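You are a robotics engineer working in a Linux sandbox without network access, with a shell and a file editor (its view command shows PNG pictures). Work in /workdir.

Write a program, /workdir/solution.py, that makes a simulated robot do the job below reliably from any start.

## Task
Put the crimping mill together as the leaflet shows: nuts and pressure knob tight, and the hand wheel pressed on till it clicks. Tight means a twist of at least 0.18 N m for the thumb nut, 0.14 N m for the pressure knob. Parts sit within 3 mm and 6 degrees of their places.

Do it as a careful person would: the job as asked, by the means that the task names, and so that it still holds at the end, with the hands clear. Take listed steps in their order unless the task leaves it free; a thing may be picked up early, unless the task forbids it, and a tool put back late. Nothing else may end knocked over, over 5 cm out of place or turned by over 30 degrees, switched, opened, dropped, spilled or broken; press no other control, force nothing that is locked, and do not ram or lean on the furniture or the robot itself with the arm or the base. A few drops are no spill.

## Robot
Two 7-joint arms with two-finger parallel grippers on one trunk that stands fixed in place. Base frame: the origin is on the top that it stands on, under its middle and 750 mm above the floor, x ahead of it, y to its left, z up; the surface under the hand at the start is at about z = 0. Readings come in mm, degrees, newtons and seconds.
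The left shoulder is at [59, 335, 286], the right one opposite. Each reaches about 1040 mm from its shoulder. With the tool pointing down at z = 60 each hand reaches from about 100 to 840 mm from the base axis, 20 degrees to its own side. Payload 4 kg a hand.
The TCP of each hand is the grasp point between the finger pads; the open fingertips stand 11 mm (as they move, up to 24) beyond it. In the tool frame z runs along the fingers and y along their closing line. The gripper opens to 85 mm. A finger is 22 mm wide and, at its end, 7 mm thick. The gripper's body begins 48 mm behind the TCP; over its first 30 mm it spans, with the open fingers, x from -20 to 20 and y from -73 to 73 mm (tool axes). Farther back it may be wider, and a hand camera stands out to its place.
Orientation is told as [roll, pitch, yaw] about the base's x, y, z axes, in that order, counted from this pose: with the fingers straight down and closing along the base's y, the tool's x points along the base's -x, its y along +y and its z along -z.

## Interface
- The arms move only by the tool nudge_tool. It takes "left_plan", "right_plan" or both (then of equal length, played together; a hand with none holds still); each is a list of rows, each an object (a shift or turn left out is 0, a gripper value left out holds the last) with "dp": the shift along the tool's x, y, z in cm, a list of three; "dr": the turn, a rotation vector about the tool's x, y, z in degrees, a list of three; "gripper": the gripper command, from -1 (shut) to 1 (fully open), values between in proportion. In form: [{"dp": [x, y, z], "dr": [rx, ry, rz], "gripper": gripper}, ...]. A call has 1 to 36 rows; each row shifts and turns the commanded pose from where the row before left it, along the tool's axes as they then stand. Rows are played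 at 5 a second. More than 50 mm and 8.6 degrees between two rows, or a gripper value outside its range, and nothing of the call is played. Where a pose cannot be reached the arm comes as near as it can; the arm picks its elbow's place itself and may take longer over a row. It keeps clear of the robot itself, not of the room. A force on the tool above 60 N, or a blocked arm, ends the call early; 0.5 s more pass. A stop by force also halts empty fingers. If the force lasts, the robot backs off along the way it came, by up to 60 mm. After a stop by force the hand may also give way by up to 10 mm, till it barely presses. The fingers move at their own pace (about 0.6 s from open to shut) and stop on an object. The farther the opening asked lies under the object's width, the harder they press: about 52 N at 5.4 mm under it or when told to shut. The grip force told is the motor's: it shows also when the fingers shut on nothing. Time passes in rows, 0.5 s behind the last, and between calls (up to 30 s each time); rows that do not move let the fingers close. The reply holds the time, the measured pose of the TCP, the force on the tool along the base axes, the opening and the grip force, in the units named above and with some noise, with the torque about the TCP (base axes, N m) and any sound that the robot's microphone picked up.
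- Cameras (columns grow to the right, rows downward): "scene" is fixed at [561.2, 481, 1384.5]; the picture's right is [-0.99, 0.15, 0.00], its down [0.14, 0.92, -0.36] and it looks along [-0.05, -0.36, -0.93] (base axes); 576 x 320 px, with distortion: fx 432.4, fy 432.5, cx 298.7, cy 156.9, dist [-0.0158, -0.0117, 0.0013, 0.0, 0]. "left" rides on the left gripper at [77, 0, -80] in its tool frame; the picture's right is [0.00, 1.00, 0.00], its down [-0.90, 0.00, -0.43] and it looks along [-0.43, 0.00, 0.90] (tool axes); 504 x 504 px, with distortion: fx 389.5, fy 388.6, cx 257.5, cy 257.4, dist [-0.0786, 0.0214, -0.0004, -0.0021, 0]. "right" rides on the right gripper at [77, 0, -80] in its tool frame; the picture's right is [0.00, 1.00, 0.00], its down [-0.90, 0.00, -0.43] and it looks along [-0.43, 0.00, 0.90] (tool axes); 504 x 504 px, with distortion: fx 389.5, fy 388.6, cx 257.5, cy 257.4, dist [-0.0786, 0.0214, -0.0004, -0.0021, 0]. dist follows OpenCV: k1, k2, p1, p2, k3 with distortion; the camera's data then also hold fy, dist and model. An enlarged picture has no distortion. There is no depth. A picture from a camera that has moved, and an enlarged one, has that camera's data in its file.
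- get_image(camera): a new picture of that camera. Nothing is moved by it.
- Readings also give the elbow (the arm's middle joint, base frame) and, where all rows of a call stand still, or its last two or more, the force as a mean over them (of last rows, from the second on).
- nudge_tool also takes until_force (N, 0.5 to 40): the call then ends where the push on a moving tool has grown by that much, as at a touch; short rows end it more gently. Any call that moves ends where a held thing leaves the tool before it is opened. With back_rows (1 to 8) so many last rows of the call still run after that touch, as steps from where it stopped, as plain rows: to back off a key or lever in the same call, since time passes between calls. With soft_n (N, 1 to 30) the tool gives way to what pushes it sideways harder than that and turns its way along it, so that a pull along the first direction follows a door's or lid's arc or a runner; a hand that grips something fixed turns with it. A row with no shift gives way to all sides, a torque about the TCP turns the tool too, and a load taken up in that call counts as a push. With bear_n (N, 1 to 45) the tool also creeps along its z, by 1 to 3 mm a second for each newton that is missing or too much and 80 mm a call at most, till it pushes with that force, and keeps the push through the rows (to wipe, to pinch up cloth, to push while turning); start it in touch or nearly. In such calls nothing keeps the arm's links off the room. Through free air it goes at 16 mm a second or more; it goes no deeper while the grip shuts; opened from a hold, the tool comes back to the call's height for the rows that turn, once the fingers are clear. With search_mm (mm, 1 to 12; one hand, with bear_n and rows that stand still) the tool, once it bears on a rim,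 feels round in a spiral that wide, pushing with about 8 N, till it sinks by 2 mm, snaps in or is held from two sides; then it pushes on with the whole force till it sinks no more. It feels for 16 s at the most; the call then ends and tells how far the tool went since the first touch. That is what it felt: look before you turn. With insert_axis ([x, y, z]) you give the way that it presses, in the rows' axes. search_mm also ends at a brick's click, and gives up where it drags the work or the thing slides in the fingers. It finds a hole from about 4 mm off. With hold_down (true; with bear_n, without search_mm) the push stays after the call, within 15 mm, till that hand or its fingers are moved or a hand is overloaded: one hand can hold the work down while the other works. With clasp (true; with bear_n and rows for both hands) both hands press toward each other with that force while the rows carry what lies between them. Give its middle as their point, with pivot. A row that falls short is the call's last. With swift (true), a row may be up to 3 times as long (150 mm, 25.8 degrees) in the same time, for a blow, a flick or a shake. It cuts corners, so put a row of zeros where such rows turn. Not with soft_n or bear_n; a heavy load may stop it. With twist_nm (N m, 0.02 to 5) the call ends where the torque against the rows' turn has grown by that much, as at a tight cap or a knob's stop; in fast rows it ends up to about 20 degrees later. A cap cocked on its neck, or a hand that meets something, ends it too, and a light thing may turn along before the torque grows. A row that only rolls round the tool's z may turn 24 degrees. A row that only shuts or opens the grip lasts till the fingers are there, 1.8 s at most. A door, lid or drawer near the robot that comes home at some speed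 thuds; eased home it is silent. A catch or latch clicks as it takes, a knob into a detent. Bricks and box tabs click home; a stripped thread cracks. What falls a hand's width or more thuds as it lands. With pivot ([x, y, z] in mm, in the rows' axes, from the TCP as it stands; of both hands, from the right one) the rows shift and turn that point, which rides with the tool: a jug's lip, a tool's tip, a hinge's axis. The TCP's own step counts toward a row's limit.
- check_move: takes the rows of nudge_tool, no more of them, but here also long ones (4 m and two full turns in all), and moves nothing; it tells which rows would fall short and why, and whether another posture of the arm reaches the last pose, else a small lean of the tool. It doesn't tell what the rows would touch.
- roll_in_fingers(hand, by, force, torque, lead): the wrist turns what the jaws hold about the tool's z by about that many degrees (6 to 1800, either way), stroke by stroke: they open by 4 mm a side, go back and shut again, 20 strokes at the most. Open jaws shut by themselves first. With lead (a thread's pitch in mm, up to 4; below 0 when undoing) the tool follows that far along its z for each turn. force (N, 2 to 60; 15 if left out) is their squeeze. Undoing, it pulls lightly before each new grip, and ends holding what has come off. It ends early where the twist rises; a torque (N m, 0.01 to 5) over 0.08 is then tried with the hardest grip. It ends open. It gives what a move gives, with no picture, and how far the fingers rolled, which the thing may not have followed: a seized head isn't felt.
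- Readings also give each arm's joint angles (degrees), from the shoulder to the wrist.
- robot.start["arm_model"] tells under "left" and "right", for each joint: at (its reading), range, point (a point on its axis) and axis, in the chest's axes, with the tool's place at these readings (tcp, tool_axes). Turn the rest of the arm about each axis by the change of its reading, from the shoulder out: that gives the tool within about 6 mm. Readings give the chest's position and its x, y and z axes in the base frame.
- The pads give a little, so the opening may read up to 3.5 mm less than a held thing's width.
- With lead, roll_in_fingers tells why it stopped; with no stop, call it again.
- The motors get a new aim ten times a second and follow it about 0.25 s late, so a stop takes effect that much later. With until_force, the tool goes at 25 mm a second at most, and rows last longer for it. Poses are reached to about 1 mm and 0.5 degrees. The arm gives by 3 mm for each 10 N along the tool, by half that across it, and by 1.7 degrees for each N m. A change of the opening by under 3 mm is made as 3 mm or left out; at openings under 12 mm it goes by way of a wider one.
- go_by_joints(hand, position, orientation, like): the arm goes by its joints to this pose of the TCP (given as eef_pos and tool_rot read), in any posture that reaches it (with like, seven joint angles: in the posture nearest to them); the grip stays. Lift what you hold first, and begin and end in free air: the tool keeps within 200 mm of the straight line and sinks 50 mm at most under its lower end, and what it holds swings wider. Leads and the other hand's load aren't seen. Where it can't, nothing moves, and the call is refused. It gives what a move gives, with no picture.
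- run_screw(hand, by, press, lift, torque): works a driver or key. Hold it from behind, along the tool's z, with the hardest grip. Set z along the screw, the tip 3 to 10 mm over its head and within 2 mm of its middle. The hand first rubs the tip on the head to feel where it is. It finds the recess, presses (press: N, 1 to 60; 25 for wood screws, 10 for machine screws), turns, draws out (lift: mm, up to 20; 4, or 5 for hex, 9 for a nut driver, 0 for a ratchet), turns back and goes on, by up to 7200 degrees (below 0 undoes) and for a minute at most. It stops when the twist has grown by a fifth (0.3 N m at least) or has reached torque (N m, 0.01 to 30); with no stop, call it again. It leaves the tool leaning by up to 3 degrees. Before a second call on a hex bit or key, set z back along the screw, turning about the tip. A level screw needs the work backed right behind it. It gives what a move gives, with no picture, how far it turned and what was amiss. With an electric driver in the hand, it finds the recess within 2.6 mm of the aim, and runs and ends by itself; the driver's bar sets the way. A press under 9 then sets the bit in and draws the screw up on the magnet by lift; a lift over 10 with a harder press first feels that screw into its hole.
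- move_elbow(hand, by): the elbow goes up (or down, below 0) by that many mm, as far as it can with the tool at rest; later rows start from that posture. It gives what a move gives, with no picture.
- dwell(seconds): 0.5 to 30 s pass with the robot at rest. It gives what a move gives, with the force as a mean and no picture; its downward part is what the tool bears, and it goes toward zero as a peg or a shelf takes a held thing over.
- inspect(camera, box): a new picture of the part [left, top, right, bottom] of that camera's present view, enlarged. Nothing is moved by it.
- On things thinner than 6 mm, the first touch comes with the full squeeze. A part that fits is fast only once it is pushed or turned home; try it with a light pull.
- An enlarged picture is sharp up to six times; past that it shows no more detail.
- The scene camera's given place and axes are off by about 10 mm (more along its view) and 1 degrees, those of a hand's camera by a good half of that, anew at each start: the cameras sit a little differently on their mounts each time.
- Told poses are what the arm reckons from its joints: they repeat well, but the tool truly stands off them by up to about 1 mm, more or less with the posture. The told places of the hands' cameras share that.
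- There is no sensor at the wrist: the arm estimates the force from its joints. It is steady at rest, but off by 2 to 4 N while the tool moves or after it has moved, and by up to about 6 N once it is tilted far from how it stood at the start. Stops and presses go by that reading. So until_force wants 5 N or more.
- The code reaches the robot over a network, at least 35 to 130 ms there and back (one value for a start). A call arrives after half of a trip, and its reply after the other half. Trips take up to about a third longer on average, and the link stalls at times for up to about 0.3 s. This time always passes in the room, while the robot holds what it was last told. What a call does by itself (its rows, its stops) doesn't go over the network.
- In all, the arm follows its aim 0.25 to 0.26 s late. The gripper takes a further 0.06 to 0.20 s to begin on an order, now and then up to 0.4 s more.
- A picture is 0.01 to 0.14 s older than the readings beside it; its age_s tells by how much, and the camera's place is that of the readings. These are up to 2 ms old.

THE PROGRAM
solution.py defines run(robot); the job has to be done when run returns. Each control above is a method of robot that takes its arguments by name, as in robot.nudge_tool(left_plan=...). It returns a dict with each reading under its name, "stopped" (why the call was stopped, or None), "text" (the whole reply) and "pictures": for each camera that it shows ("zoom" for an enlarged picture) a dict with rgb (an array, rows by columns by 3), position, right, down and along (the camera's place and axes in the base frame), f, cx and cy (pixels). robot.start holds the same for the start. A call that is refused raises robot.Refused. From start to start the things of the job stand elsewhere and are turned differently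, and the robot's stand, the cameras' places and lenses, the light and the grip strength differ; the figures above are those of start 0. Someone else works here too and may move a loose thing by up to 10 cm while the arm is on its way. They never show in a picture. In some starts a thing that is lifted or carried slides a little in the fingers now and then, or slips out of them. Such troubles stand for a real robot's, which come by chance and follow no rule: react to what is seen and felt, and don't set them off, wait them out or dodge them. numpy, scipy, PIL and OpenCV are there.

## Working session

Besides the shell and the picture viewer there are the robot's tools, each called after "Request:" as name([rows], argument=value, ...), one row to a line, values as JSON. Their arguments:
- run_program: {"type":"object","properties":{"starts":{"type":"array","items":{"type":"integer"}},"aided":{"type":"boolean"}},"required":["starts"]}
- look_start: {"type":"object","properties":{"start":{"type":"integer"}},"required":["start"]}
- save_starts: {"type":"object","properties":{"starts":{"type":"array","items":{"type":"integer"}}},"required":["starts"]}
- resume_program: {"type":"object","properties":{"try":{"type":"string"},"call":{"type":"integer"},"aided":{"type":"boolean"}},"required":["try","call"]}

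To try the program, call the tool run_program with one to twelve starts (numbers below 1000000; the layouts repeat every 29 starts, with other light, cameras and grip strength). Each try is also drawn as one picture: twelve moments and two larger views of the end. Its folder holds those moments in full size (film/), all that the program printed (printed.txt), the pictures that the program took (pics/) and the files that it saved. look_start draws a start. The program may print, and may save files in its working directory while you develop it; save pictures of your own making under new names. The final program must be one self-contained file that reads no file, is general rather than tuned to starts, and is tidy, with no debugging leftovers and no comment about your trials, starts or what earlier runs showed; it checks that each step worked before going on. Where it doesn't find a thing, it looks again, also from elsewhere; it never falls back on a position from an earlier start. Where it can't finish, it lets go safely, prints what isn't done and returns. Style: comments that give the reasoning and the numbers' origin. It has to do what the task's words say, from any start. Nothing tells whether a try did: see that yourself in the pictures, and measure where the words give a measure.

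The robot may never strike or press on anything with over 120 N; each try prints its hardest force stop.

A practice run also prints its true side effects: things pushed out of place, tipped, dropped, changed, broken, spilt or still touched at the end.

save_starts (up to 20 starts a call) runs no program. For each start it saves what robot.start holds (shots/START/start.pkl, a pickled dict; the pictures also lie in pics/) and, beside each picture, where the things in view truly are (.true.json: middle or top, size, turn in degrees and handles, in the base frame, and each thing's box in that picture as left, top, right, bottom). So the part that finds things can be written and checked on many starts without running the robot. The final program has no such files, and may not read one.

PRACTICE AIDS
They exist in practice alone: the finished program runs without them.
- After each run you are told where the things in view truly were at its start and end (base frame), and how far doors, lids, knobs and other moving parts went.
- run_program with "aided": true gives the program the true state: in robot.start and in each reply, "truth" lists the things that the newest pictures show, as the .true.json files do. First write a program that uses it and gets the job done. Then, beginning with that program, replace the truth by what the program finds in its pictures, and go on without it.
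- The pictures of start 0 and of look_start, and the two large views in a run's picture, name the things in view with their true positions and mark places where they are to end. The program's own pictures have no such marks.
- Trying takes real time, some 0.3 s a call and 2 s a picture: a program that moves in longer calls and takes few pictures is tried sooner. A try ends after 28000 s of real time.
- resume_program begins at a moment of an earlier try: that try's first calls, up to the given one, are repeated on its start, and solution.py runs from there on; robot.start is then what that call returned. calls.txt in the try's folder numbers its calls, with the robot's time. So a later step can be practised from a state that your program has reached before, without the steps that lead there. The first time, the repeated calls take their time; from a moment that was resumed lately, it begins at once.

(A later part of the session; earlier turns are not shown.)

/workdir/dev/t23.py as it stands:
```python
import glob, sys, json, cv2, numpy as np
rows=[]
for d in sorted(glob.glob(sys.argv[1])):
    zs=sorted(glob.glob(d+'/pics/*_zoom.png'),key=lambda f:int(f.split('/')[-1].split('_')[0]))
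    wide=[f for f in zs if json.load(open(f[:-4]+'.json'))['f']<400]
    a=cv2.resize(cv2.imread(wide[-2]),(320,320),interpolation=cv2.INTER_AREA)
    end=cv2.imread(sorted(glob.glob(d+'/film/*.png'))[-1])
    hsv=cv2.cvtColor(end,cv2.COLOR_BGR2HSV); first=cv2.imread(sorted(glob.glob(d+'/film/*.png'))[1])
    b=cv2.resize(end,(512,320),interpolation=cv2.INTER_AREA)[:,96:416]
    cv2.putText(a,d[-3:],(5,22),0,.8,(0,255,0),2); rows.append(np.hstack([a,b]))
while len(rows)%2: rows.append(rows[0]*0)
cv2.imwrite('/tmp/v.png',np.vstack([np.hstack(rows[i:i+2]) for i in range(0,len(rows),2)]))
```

View /tmp/v.png

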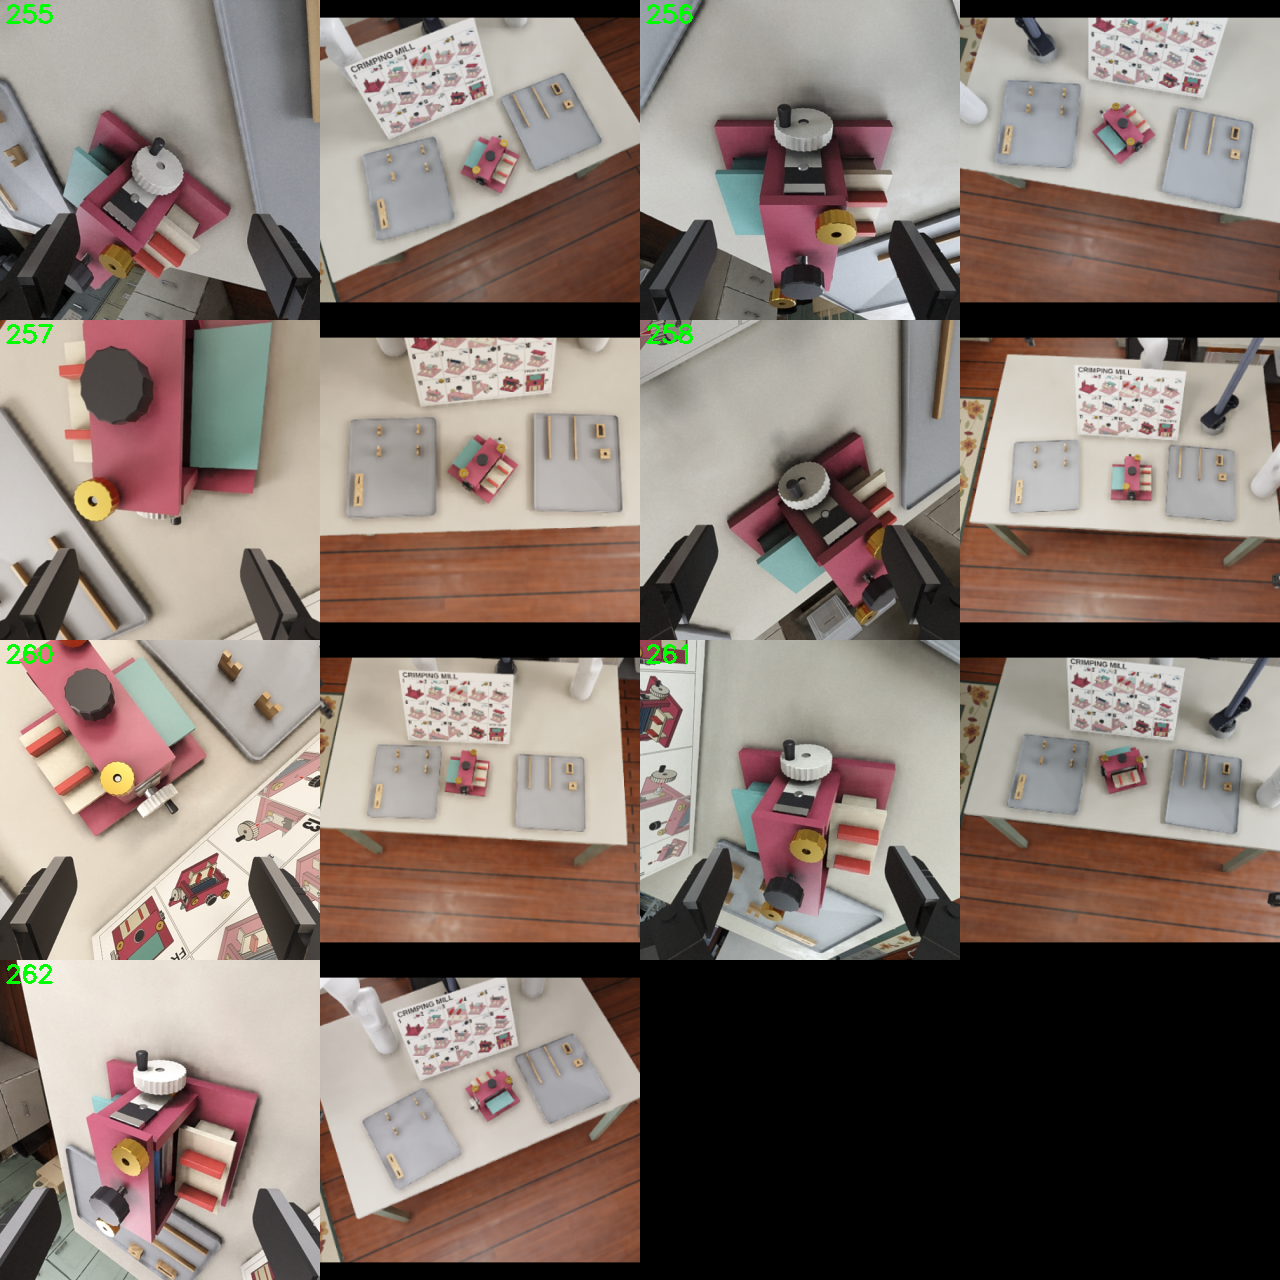

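Request:
run_program(starts=[264,265,266,267,270,272,273,274])

```text
start 264: the program ran to its end; ended at 1530 s after 671 calls; force stops 0; side effects: none; picture: runs/040_start264/film.png
truly, at the start (base frame, mm): mill frame middle [544.0, -120.0, 55.0], turned -112.0 degrees; low bearing middle [591.0, -352.0, 11.0], turned -83.0 degrees; low bearing middle [677.0, -401.0, 11.0], turned 3.0 degrees; middle bearing middle [374.0, -333.0, 14.0], turned -102.0 degrees; middle bearing middle [640.0, -351.0, 19.0], turned -86.0 degrees; top bearing middle [648.0, -520.0, 14.0], turned -4.0 degrees; top bearing middle [568.0, -435.0, 14.0], turned 99.0 degrees; lower roller middle [496.0, -372.0, 25.0], turned 168.0 degrees; upper roller middle [428.0, -369.0, 25.0], turned 168.0 degrees; pressure bar middle [490.0, 147.0, 18.0], turned 89.0 degrees; top yoke middle [415.0, 149.0, 18.0], turned 89.0 degrees; feed table middle [565.0, 141.0, 25.0], turned 89.0 degrees; delivery table middle [633.0, 140.0, 25.0], turned 89.0 degrees; paper guide middle [697.0, -446.0, 10.0], turned -31.0 degrees; paper guide middle [471.0, -267.0, 15.0], turned -165.0 degrees; thumb nut middle [625.0, 302.0, 13.0], turned -153.0 degrees
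truly, at the end (base frame, mm): mill frame middle [544.0, -120.0, 55.0], turned -112.0 degrees; middle bearing middle [521.0, -175.0, 48.0], turned -112.0 degrees; top bearing middle [521.0, -175.0, 71.0], turned 68.0 degrees; lower roller middle [543.0, -122.0, 34.0], turned -22.0 degrees; upper roller middle [547.0, -114.0, 61.0], turned -23.0 degrees; pressure bar middle [544.0, -120.0, 84.0], turned 67.0 degrees; top yoke middle [544.0, -120.0, 94.0], turned 68.0 degrees; feed table middle [496.0, -100.0, 26.0], turned -113.0 degrees; delivery table middle [592.0, -139.0, 26.0], turned -113.0 degrees; paper guide middle [484.0, -121.0, 51.0], turned -113.0 degrees; paper guide middle [503.0, -77.0, 51.0], turned -113.0 degrees; thumb nut middle [503.0, -167.0, 105.0], turned -156.0 degrees; thumb nut middle [585.0, -72.0, 105.0], turned -129.0 degrees; pressure knob middle [544.0, -120.0, 106.0], turned 96.0 degrees; hand wheel middle [509.0, -205.0, 34.0], turned -22.0 degrees; roller tray middle [534.0, -405.0, 15.0], turned 78.0 degrees
The mill is put together.

start 265: the program ran to its end; ended at 2070 s after 981 calls; force stops 0; side effects: none; picture: runs/040_start265/film.png
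truly, at the start (base frame, mm): mill frame middle [434.0, -94.0, 55.0], turned 136.0 degrees; low bearing middle [619.0, -193.0, 11.0], turned 109.0 degrees; low bearing middle [734.0, -161.0, 11.0], turned -173.0 degrees; middle bearing middle [818.0, -159.0, 14.0], turned -44.0 degrees; middle bearing middle [663.0, -131.0, 19.0], turned 115.0 degrees; top bearing middle [774.0, -249.0, 14.0], turned -170.0 degrees; top bearing middle [857.0, -275.0, 9.0], turned 137.0 degrees; lower roller middle [615.0, -276.0, 25.0], turned -135.0 degrees; upper roller middle [576.0, -332.0, 25.0], turned -135.0 degrees; pressure bar middle [258.0, 109.0, 18.0], turned 131.0 degrees; top yoke middle [201.0, 60.0, 18.0], turned 131.0 degrees; feed table middle [318.0, 155.0, 25.0], turned 131.0 degrees; delivery table middle [369.0, 200.0, 25.0], turned 131.0 degrees; paper guide middle [760.0, -122.0, 10.0], turned -127.0 degrees; paper guide middle [668.0, -206.0, 15.0], turned 129.0 degrees; thumb nut middle [282.0, 339.0, 13.0], turned 23.0 degrees
truly, at the end (base frame, mm): mill frame middle [434.0, -94.0, 55.0], turned 136.0 degrees; low bearing middle [392.0, -53.0, 28.0], turned 136.0 degrees; low bearing middle [478.0, -136.0, 28.0], turned -44.0 degrees; middle bearing middle [391.0, -52.0, 48.0], turned 136.0 degrees; middle bearing middle [478.0, -136.0, 48.0], turned 136.0 degrees; top bearing middle [391.0, -53.0, 71.0], turned -44.0 degrees; lower roller middle [433.0, -92.0, 34.0], turned -134.0 degrees; upper roller middle [440.0, -99.0, 61.0], turned -134.0 degrees; pressure bar middle [434.0, -95.0, 84.0], turned 136.0 degrees; top yoke middle [435.0, -94.0, 94.0], turned -44.0 degrees; feed table middle [471.0, -57.0, 26.0], turned 136.0 degrees; delivery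 table middle [398.0, -132.0, 26.0], turned 136.0 degrees; paper guide middle [456.0, -38.0, 51.0], turned 136.0 degrees; paper guide middle [490.0, -71.0, 51.0], turned 136.0 degrees; thumb nut middle [405.0, -38.0, 105.0], turned 176.0 degrees; thumb nut middle [464.0, -150.0, 105.0], turned -89.0 degrees
Trying again: the low bearing has left the fingers.
Trying again: the middle bearing has left the fingers.
Trying again: the top bearing has left the fingers.
Trying again: the thumb nut has left the fingers.
Trying again: the thumb nut isn't both seen on its seat and felt to be tight.
The mill is put together.

start 266: the program ran to its end; ended at 1578 s after 726 calls; force stops 0; side effects: none; picture: runs/040_start266/film.png
truly, at the start (base frame, mm): mill frame middle [556.0, 1.0, 55.0], turned 40.0 degrees; low bearing middle [632.0, -253.0, 11.0], turned 88.0 degrees; low bearing middle [642.0, -147.0, 6.0], turned -91.0 degrees; middle bearing middle [540.0, -275.0, 19.0], turned -25.0 degrees; middle bearing middle [561.0, -317.0, 19.0], turned 98.0 degrees; top bearing middle [546.0, -367.0, 14.0], turned -132.0 degrees; top bearing middle [598.0, -382.0, 14.0], turned -19.0 degrees; lower roller middle [481.0, -322.0, 25.0], turned -177.0 degrees; upper roller middle [415.0, -337.0, 25.0], turned -177.0 degrees; pressure bar middle [520.0, 238.0, 18.0], turned 92.0 degrees; top yoke middle [445.0, 235.0, 18.0], turned 92.0 degrees; feed table middle [595.0, 237.0, 25.0], turned 92.0 degrees; delivery table middle [663.0, 239.0, 25.0], turned 92.0 degrees; paper guide middle [532.0, -227.0, 9.0], turned 118.0 degrees; paper guide middle [652.0, -327.0, 15.0], turned -143.0 degrees; thumb nut middle [597.0, 353.0, 13.0], turned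 147.0 degrees
truly, at the end (base frame, mm): mill frame middle [556.0, 2.0, 55.0], turned 40.0 degrees; low bearing middle [510.0, -37.0, 28.0], turned 41.0 degrees; middle bearing middle [510.0, -37.0, 48.0], turned 40.0 degrees; top bearing middle [510.0, -37.0, 71.0], turned 40.0 degrees; lower roller middle [554.0, 0.0, 34.0], turned -50.0 degrees; upper roller middle [561.0, 6.0, 61.0], turned -50.0 degrees; pressure bar middle [556.0, 2.0, 84.0], turned -140.0 degrees; top yoke middle [556.0, 1.0, 94.0], turned 41.0 degrees; feed table middle [522.0, 41.0, 26.0], turned -140.0 degrees; delivery table middle [589.0, -38.0, 26.0], turned -140.0 degrees; paper guide middle [538.0, 59.0, 51.0], turned -139.0 degrees; paper guide middle [502.0, 28.0, 51.0], turned 40.0 degrees; thumb nut middle [497.0, -22.0, 105.0], turned -136.0 degrees; thumb nut middle [615.0, 25.0, 105.0], turned -138.0 degrees; pressure knob middle [556.0, 1.0, 106.0], turned 50.0 degrees; hand wheel middle [485.0, -57.0, 34.0], turned 130.0 degrees
The mill is put together.

start 267: the program ran to its end; ended at 1580 s after 708 calls; force stops 0; side effects: none; picture: runs/040_start267/film.png
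truly, at the start (base frame, mm): mill frame middle [582.0, -204.0, 55.0], turned -128.0 degrees; low bearing middle [692.0, -420.0, 6.0], turned -4.0 degrees; low bearing middle [574.0, -487.0, 11.0], turned 76.0 degrees; middle bearing middle [651.0, -475.0, 19.0], turned -7.0 degrees; middle bearing middle [605.0, -423.0, 19.0], turned -135.0 degrees; top bearing middle [649.0, -532.0, 14.0], turned 57.0 degrees; top bearing middle [564.0, -611.0, 16.0], turned -164.0 degrees; lower roller middle [483.0, -457.0, 25.0], turned -177.0 degrees; upper roller middle [417.0, -471.0, 25.0], turned -177.0 degrees; pressure bar middle [501.0, 46.0, 18.0], turned 87.0 degrees; top yoke middle [427.0, 49.0, 18.0], turned 87.0 degrees; feed table middle [624.0, 143.0, 25.0], turned 20.0 degrees; delivery table middle [606.0, 50.0, 25.0], turned -178.0 degrees; paper guide middle [548.0, -543.0, 15.0], turned 30.0 degrees; paper guide middle [655.0, -386.0, 15.0], turned 86.0 degrees; thumb nut middle [674.0, 259.0, 8.0], turned 8.0 degrees
truly, at the end (base frame, mm): mill frame middle [582.0, -204.0, 55.0], turned -128.0 degrees; low bearing middle [545.0, -251.0, 28.0], turned 52.0 degrees; middle bearing middle [545.0, -251.0, 48.0], turned -128.0 degrees; top bearing middle [545.0, -251.0, 71.0], turned 52.0 degrees; lower roller middle [580.0, -206.0, 34.0], turned -39.0 degrees; upper roller middle [586.0, -199.0, 61.0], turned -38.0 degrees; pressure bar middle [582.0, -204.0, 84.0], turned 52.0 degrees; top yoke middle [582.0, -204.0, 94.0], turned 52.0 degrees; feed table middle [541.0, -172.0, 26.0], turned -128.0 degrees; delivery table middle [623.0, -236.0, 26.0], turned -128.0 degrees; paper guide middle [524.0, -189.0, 51.0], turned 52.0 degrees; paper guide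 middle [554.0, -151.0, 51.0], turned -128.0 degrees; thumb nut middle [635.0, -169.0, 105.0], turned -83.0 degrees; thumb nut middle [529.0, -239.0, 105.0], turned 57.0 degrees; pressure knob middle [582.0, -204.0, 106.0], turned 27.0 degrees; hand wheel middle [524.0, -276.0, 34.0], turned -39.0 degrees
The mill is put together.

start 270: the program ran to its end; ended at 1451 s after 664 calls; force stops 0; side effects: none; picture: runs/040_start270/film.png
truly, at the start (base frame, mm): mill frame middle [487.0, -171.0, 55.0], turned -74.0 degrees; low bearing middle [648.0, -496.0, 11.0], turned -164.0 degrees; low bearing middle [637.0, -388.0, 11.0], turned -25.0 degrees; middle bearing middle [558.0, -597.0, 20.0], turned -15.0 degrees; middle bearing middle [684.0, -403.0, 19.0], turned -22.0 degrees; top bearing middle [539.0, -524.0, 14.0], turned -160.0 degrees; top bearing middle [686.0, -584.0, 9.0], turned -118.0 degrees; lower roller middle [496.0, -422.0, 25.0], turned 168.0 degrees; upper roller middle [428.0, -419.0, 25.0], turned 168.0 degrees; pressure bar middle [521.0, 106.0, 18.0], turned 92.0 degrees; top yoke middle [446.0, 104.0, 18.0], turned 92.0 degrees; feed table middle [596.0, 103.0, 25.0], turned 92.0 degrees; delivery table middle [664.0, 106.0, 25.0], turned 92.0 degrees; paper guide middle [665.0, -458.0, 15.0], turned -120.0 degrees; paper guide middle [553.0, -561.0, 16.0], turned 78.0 degrees; thumb nut middle [604.0, 196.0, 13.0], turned 82.0 degrees
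truly, at the end (base frame, mm): mill frame middle [487.0, -172.0, 55.0], turned -74.0 degrees; low bearing middle [504.0, -230.0, 28.0], turned -74.0 degrees; low bearing middle [471.0, -114.0, 28.0], turned 105.0 degrees; middle bearing middle [471.0, -113.0, 48.0], turned 106.0 degrees; top bearing middle [471.0, -114.0, 71.0], turned 105.0 degrees; lower roller middle [487.0, -169.0, 34.0], turned -164.0 degrees; upper roller middle [489.0, -178.0, 61.0], turned -164.0 degrees; pressure bar middle [488.0, -172.0, 84.0], turned -74.0 degrees; top yoke middle [487.0, -171.0, 94.0], turned -74.0 degrees; feed table middle [537.0, -158.0, 26.0], turned 106.0 degrees; delivery table middle [437.0, -186.0, 26.0], turned 106.0 degrees; paper guide middle [533.0, -134.0, 51.0], turned -74.0 degrees; paper guide middle [546.0, -180.0, 51.0], turned -75.0 degrees; thumb nut middle [490.0, -108.0, 105.0], turned 108.0 degrees; thumb nut middle [484.0, -235.0, 105.0], turned 55.0 degrees; pressure knob middle [487.0, -171.0, 106.0], turned -120.0 degrees
The mill is put together.

start 272: the program ran to its end; ended at 1702 s after 820 calls; force stops 0; side effects: none; picture: runs/040_start272/film.png
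truly, at the start (base frame, mm): mill frame middle [465.0, -53.0, 55.0], turned -168.0 degrees; low bearing middle [698.0, -126.0, 11.0], turned 133.0 degrees; low bearing middle [477.0, -243.0, 6.0], turned 138.0 degrees; middle bearing middle [725.0, -161.0, 19.0], turned 73.0 degrees; middle bearing middle [702.0, -236.0, 19.0], turned 129.0 degrees; top bearing middle [789.0, -188.0, 14.0], turned -168.0 degrees; top bearing middle [738.0, -262.0, 14.0], turned 143.0 degrees; lower roller middle [640.0, -282.0, 25.0], turned -132.0 degrees; upper roller middle [604.0, -339.0, 25.0], turned -132.0 degrees; pressure bar middle [254.0, 113.0, 18.0], turned 135.0 degrees; top yoke middle [200.0, 60.0, 18.0], turned 135.0 degrees; feed table middle [310.0, 162.0, 25.0], turned 135.0 degrees; delivery table middle [358.0, 210.0, 25.0], turned 135.0 degrees; paper guide middle [649.0, -73.0, 4.0], turned 147.0 degrees; paper guide middle [789.0, -302.0, 16.0], turned 138.0 degrees; thumb nut middle [254.0, 233.0, 13.0], turned 127.0 degrees
truly, at the end (base frame, mm): mill frame middle [465.0, -53.0, 55.0], turned -168.0 degrees; low bearing middle [406.0, -66.0, 28.0], turned -167.0 degrees; middle bearing middle [406.0, -66.0, 48.0], turned -168.0 degrees; top bearing middle [406.0, -66.0, 71.0], turned 12.0 degrees; lower roller middle [462.0, -54.0, 34.0], turned -78.0 degrees; upper roller middle [471.0, -51.0, 61.0], turned -78.0 degrees; pressure bar middle [464.0, -53.0, 84.0], turned 12.0 degrees; top yoke middle [465.0, -53.0, 94.0], turned -168.0 degrees; feed table middle [454.0, -2.0, 26.0], turned -168.0 degrees; delivery table middle [476.0, -103.0, 26.0], turned -168.0 degrees; paper guide middle [430.0, -5.0, 51.0], turned -168.0 degrees; paper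 guide middle [477.0, 6.0, 51.0], turned -167.0 degrees; thumb nut middle [528.0, -60.0, 105.0], turned 132.0 degrees; thumb nut middle [402.0, -46.0, 105.0], turned 103.0 degrees; pressure knob middle [465.0, -53.0, 106.0], turned -14.0 degrees; hand wheel middle [375.0, -73.0, 34.0], turned -78.0 degrees
Trying again: the top bearing has left the fingers.
The mill is put together.

start 273: the program ran to its end; ended at 1551 s after 728 calls; force stops 0; side effects: none; picture: runs/040_start273/film.png
truly, at the start (base frame, mm): mill frame middle [478.0, -23.0, 55.0], turned -42.0 degrees; low bearing middle [693.0, -123.0, 11.0], turned 51.0 degrees; low bearing middle [549.0, -176.0, 6.0], turned -38.0 degrees; middle bearing middle [655.0, -105.0, 19.0], turned 51.0 degrees; middle bearing middle [665.0, -229.0, 19.0], turned 145.0 degrees; top bearing middle [708.0, -242.0, 14.0], turned 129.0 degrees; top bearing middle [721.0, -294.0, 14.0], turned -44.0 degrees; lower roller middle [615.0, -290.0, 25.0], turned -130.0 degrees; upper roller middle [581.0, -348.0, 25.0], turned -130.0 degrees; pressure bar middle [231.0, 97.0, 18.0], turned 135.0 degrees; top yoke middle [178.0, 44.0, 18.0], turned 135.0 degrees; feed table middle [288.0, 146.0, 25.0], turned 135.0 degrees; delivery table middle [368.0, 199.0, 23.0], turned -119.0 degrees; paper guide middle [767.0, -228.0, 15.0], turned 168.0 degrees; paper guide middle [765.0, -304.0, 16.0], turned 140.0 degrees; thumb nut middle [267.0, 296.0, 13.0], turned -134.0 degrees
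truly, at the end (base frame, mm): mill frame middle [478.0, -23.0, 55.0], turned -42.0 degrees; low bearing middle [433.0, 17.0, 28.0], turned 138.0 degrees; low bearing middle [523.0, -63.0, 28.0], turned 138.0 degrees; middle bearing middle [433.0, 17.0, 48.0], turned 138.0 degrees; top bearing middle [433.0, 17.0, 71.0], turned 138.0 degrees; top bearing middle [522.0, -64.0, 71.0], turned -42.0 degrees; lower roller middle [476.0, -22.0, 34.0], turned -132.0 degrees; upper roller middle [483.0, -28.0, 61.0], turned -132.0 degrees; pressure bar middle [478.0, -23.0, 84.0], turned 138.0 degrees; top yoke middle [478.0, -23.0, 94.0], turned 138.0 degrees; feed table middle [512.0, 16.0, 26.0], turned 138.0 degrees; delivery table middle [443.0, -62.0, 26.0], turned -42.0 degrees; paper guide middle [532.0, 2.0, 51.0], turned 138.0 degrees; paper guide middle [497.0, 34.0, 51.0], turned 138.0 degrees; thumb nut middle [509.0, -78.0, 105.0], turned -139.0 degrees; thumb nut middle [446.0, 32.0, 105.0], turned 173.0 degrees
Trying again: the low bearing has left the fingers.
The mill is put together.

start 274: the program ran to its end; ended at 1623 s after 756 calls; force stops 0; side effects: none; picture: runs/040_start274/film.png
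truly, at the start (base frame, mm): mill frame middle [530.0, -2.0, 55.0], turned 5.0 degrees; low bearing middle [593.0, -296.0, 11.0], turned -72.0 degrees; low bearing middle [589.0, -167.0, 11.0], turned 31.0 degrees; middle bearing middle [667.0, -240.0, 19.0], turned 69.0 degrees; middle bearing middle [680.0, -173.0, 19.0], turned -63.0 degrees; top bearing middle [668.0, -308.0, 14.0], turned 50.0 degrees; top bearing middle [629.0, -408.0, 15.0], turned -1.0 degrees; lower roller middle [502.0, -242.0, 25.0], turned 178.0 degrees; upper roller middle [435.0, -250.0, 25.0], turned 178.0 degrees; pressure bar middle [519.0, 264.0, 18.0], turned 90.0 degrees; top yoke middle [444.0, 264.0, 18.0], turned 90.0 degrees; feed table middle [594.0, 258.0, 25.0], turned 90.0 degrees; delivery table middle [662.0, 258.0, 25.0], turned 90.0 degrees; paper guide middle [625.0, -215.0, 15.0], turned -168.0 degrees; paper guide middle [383.0, -177.0, 4.0], turned 170.0 degrees; thumb nut middle [674.0, 344.0, 13.0], turned -129.0 degrees
truly, at the end (base frame, mm): mill frame middle [530.0, -2.0, 55.0], turned 5.0 degrees; low bearing middle [470.0, -7.0, 28.0], turned -175.0 degrees; middle bearing middle [470.0, -7.0, 48.0], turned 5.0 degrees; top bearing middle [470.0, -7.0, 71.0], turned 5.0 degrees; lower roller middle [527.0, -2.0, 34.0], turned -85.0 degrees; upper roller middle [536.0, -1.0, 61.0], turned -85.0 degrees; pressure bar middle [530.0, -2.0, 84.0], turned 5.0 degrees; top yoke middle [530.0, -1.0, 94.0], turned -175.0 degrees; feed table middle [525.0, 50.0, 26.0], turned -175.0 degrees; delivery table middle [535.0, -54.0, 26.0], turned 5.0 degrees; paper guide middle [548.0, 56.0, 51.0], turned -175.0 degrees; paper guide middle [501.0, 51.0, 51.0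], turned -174.0 degrees; thumb nut middle [468.0, 13.0, 105.0], turned 170.0 degrees; thumb nut middle [591.0, -16.0, 105.0], turned -97.0 degrees; pressure knob middle [530.0, -1.0, 106.0], turned -180.0 degrees; hand wheel middle [438.0, -10.0, 34.0], turned 95.0 degrees
Trying again: the yoke has left the fingers.
The mill is put together.
```

```bash
cd /workdir; cmp solution.py /tmp/final_ctx16a.py && echo same; cd runs; python3 /workdir/dev/t23.py '040_start*'; grep -h -c "left the fingers" 039_start*/printed.txt 040_start*/printed.txt | tr '\n' ' '; echo; grep "Trying\|Stopped\|Not fitted" 039_start*/printed.txt 040_start*/printed.txt
```

```text
same
1 0 0 0 2 0 0 0 4 0 0 0 1 1 1 
039_start255/printed.txt:Trying again: the low bearing has left the fingers.
039_start260/printed.txt:Trying again: the feed table has left the fingers.
039_start260/printed.txt:Trying again: the top bearing has left the fingers.
039_start260/printed.txt:Trying again: the mill can't be held down.
040_start265/printed.txt:Trying again: the low bearing has left the fingers.
040_start265/printed.txt:Trying again: the middle bearing has left the fingers.
040_start265/printed.txt:Trying again: the top bearing has left the fingers.
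040_start265/printed.txt:Trying again: the thumb nut has left the fingers.
040_start265/printed.txt:Trying again: the thumb nut isn't both seen on its seat and felt to be tight.
040_start272/printed.txt:Trying again: the top bearing has left the fingers.
040_start273/printed.txt:Trying again: the low bearing has left the fingers.
040_start274/printed.txt:Trying again: the yoke has left the fingers.
```

View /tmp/v.png

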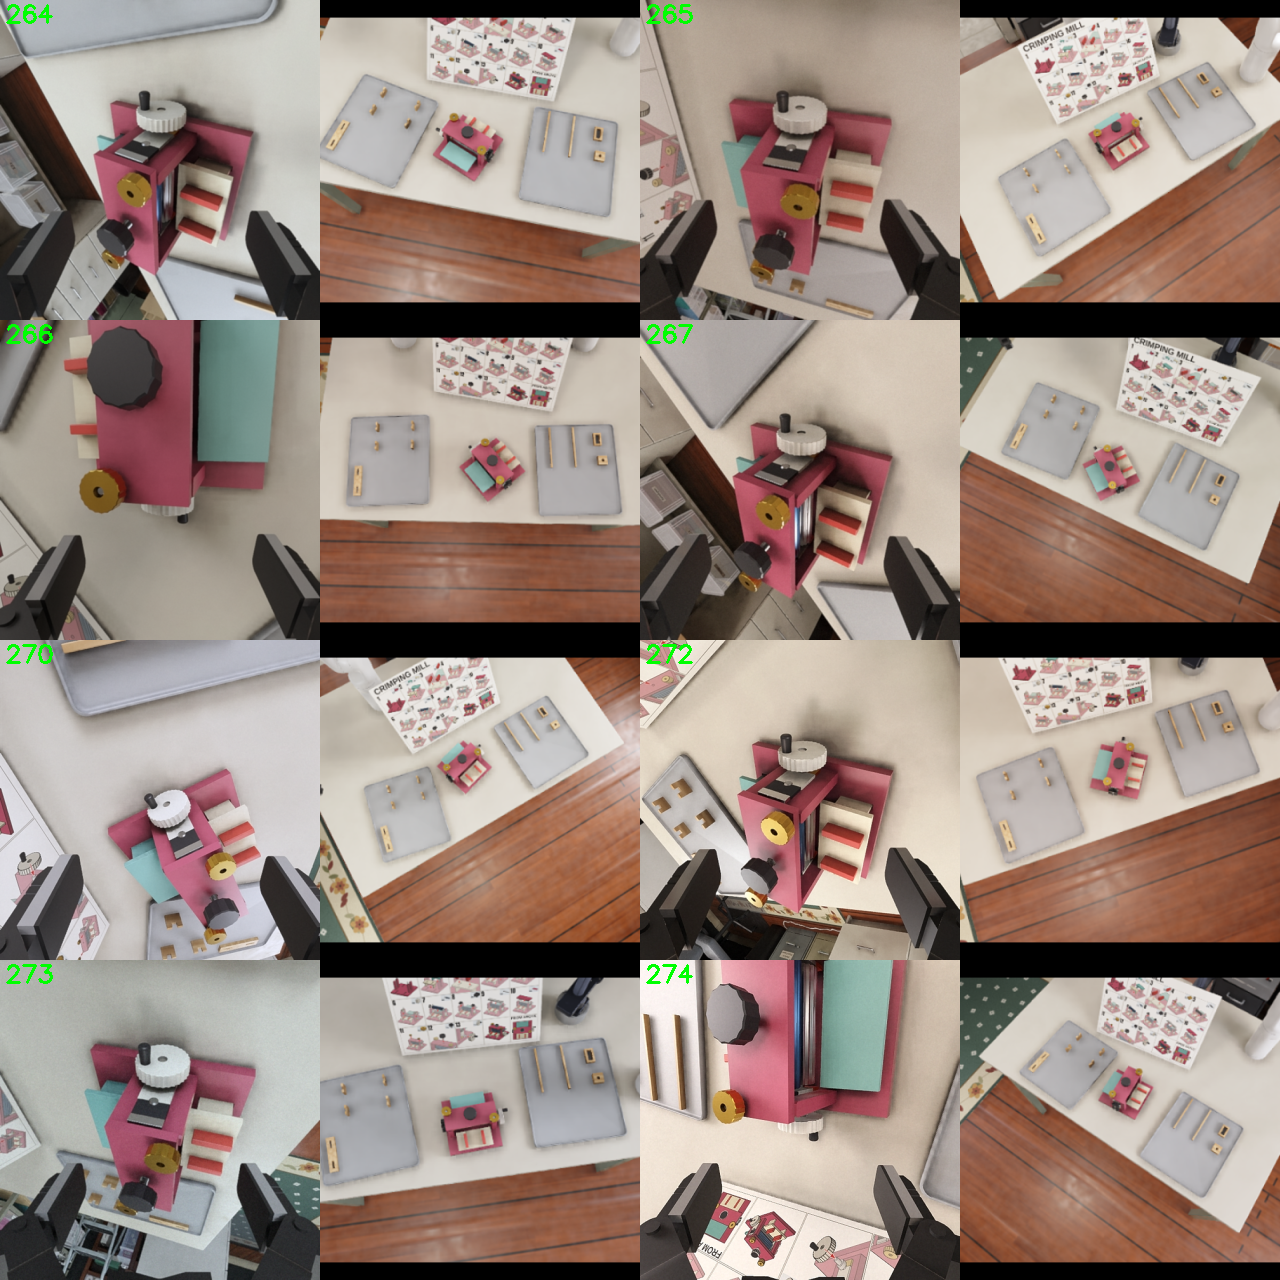

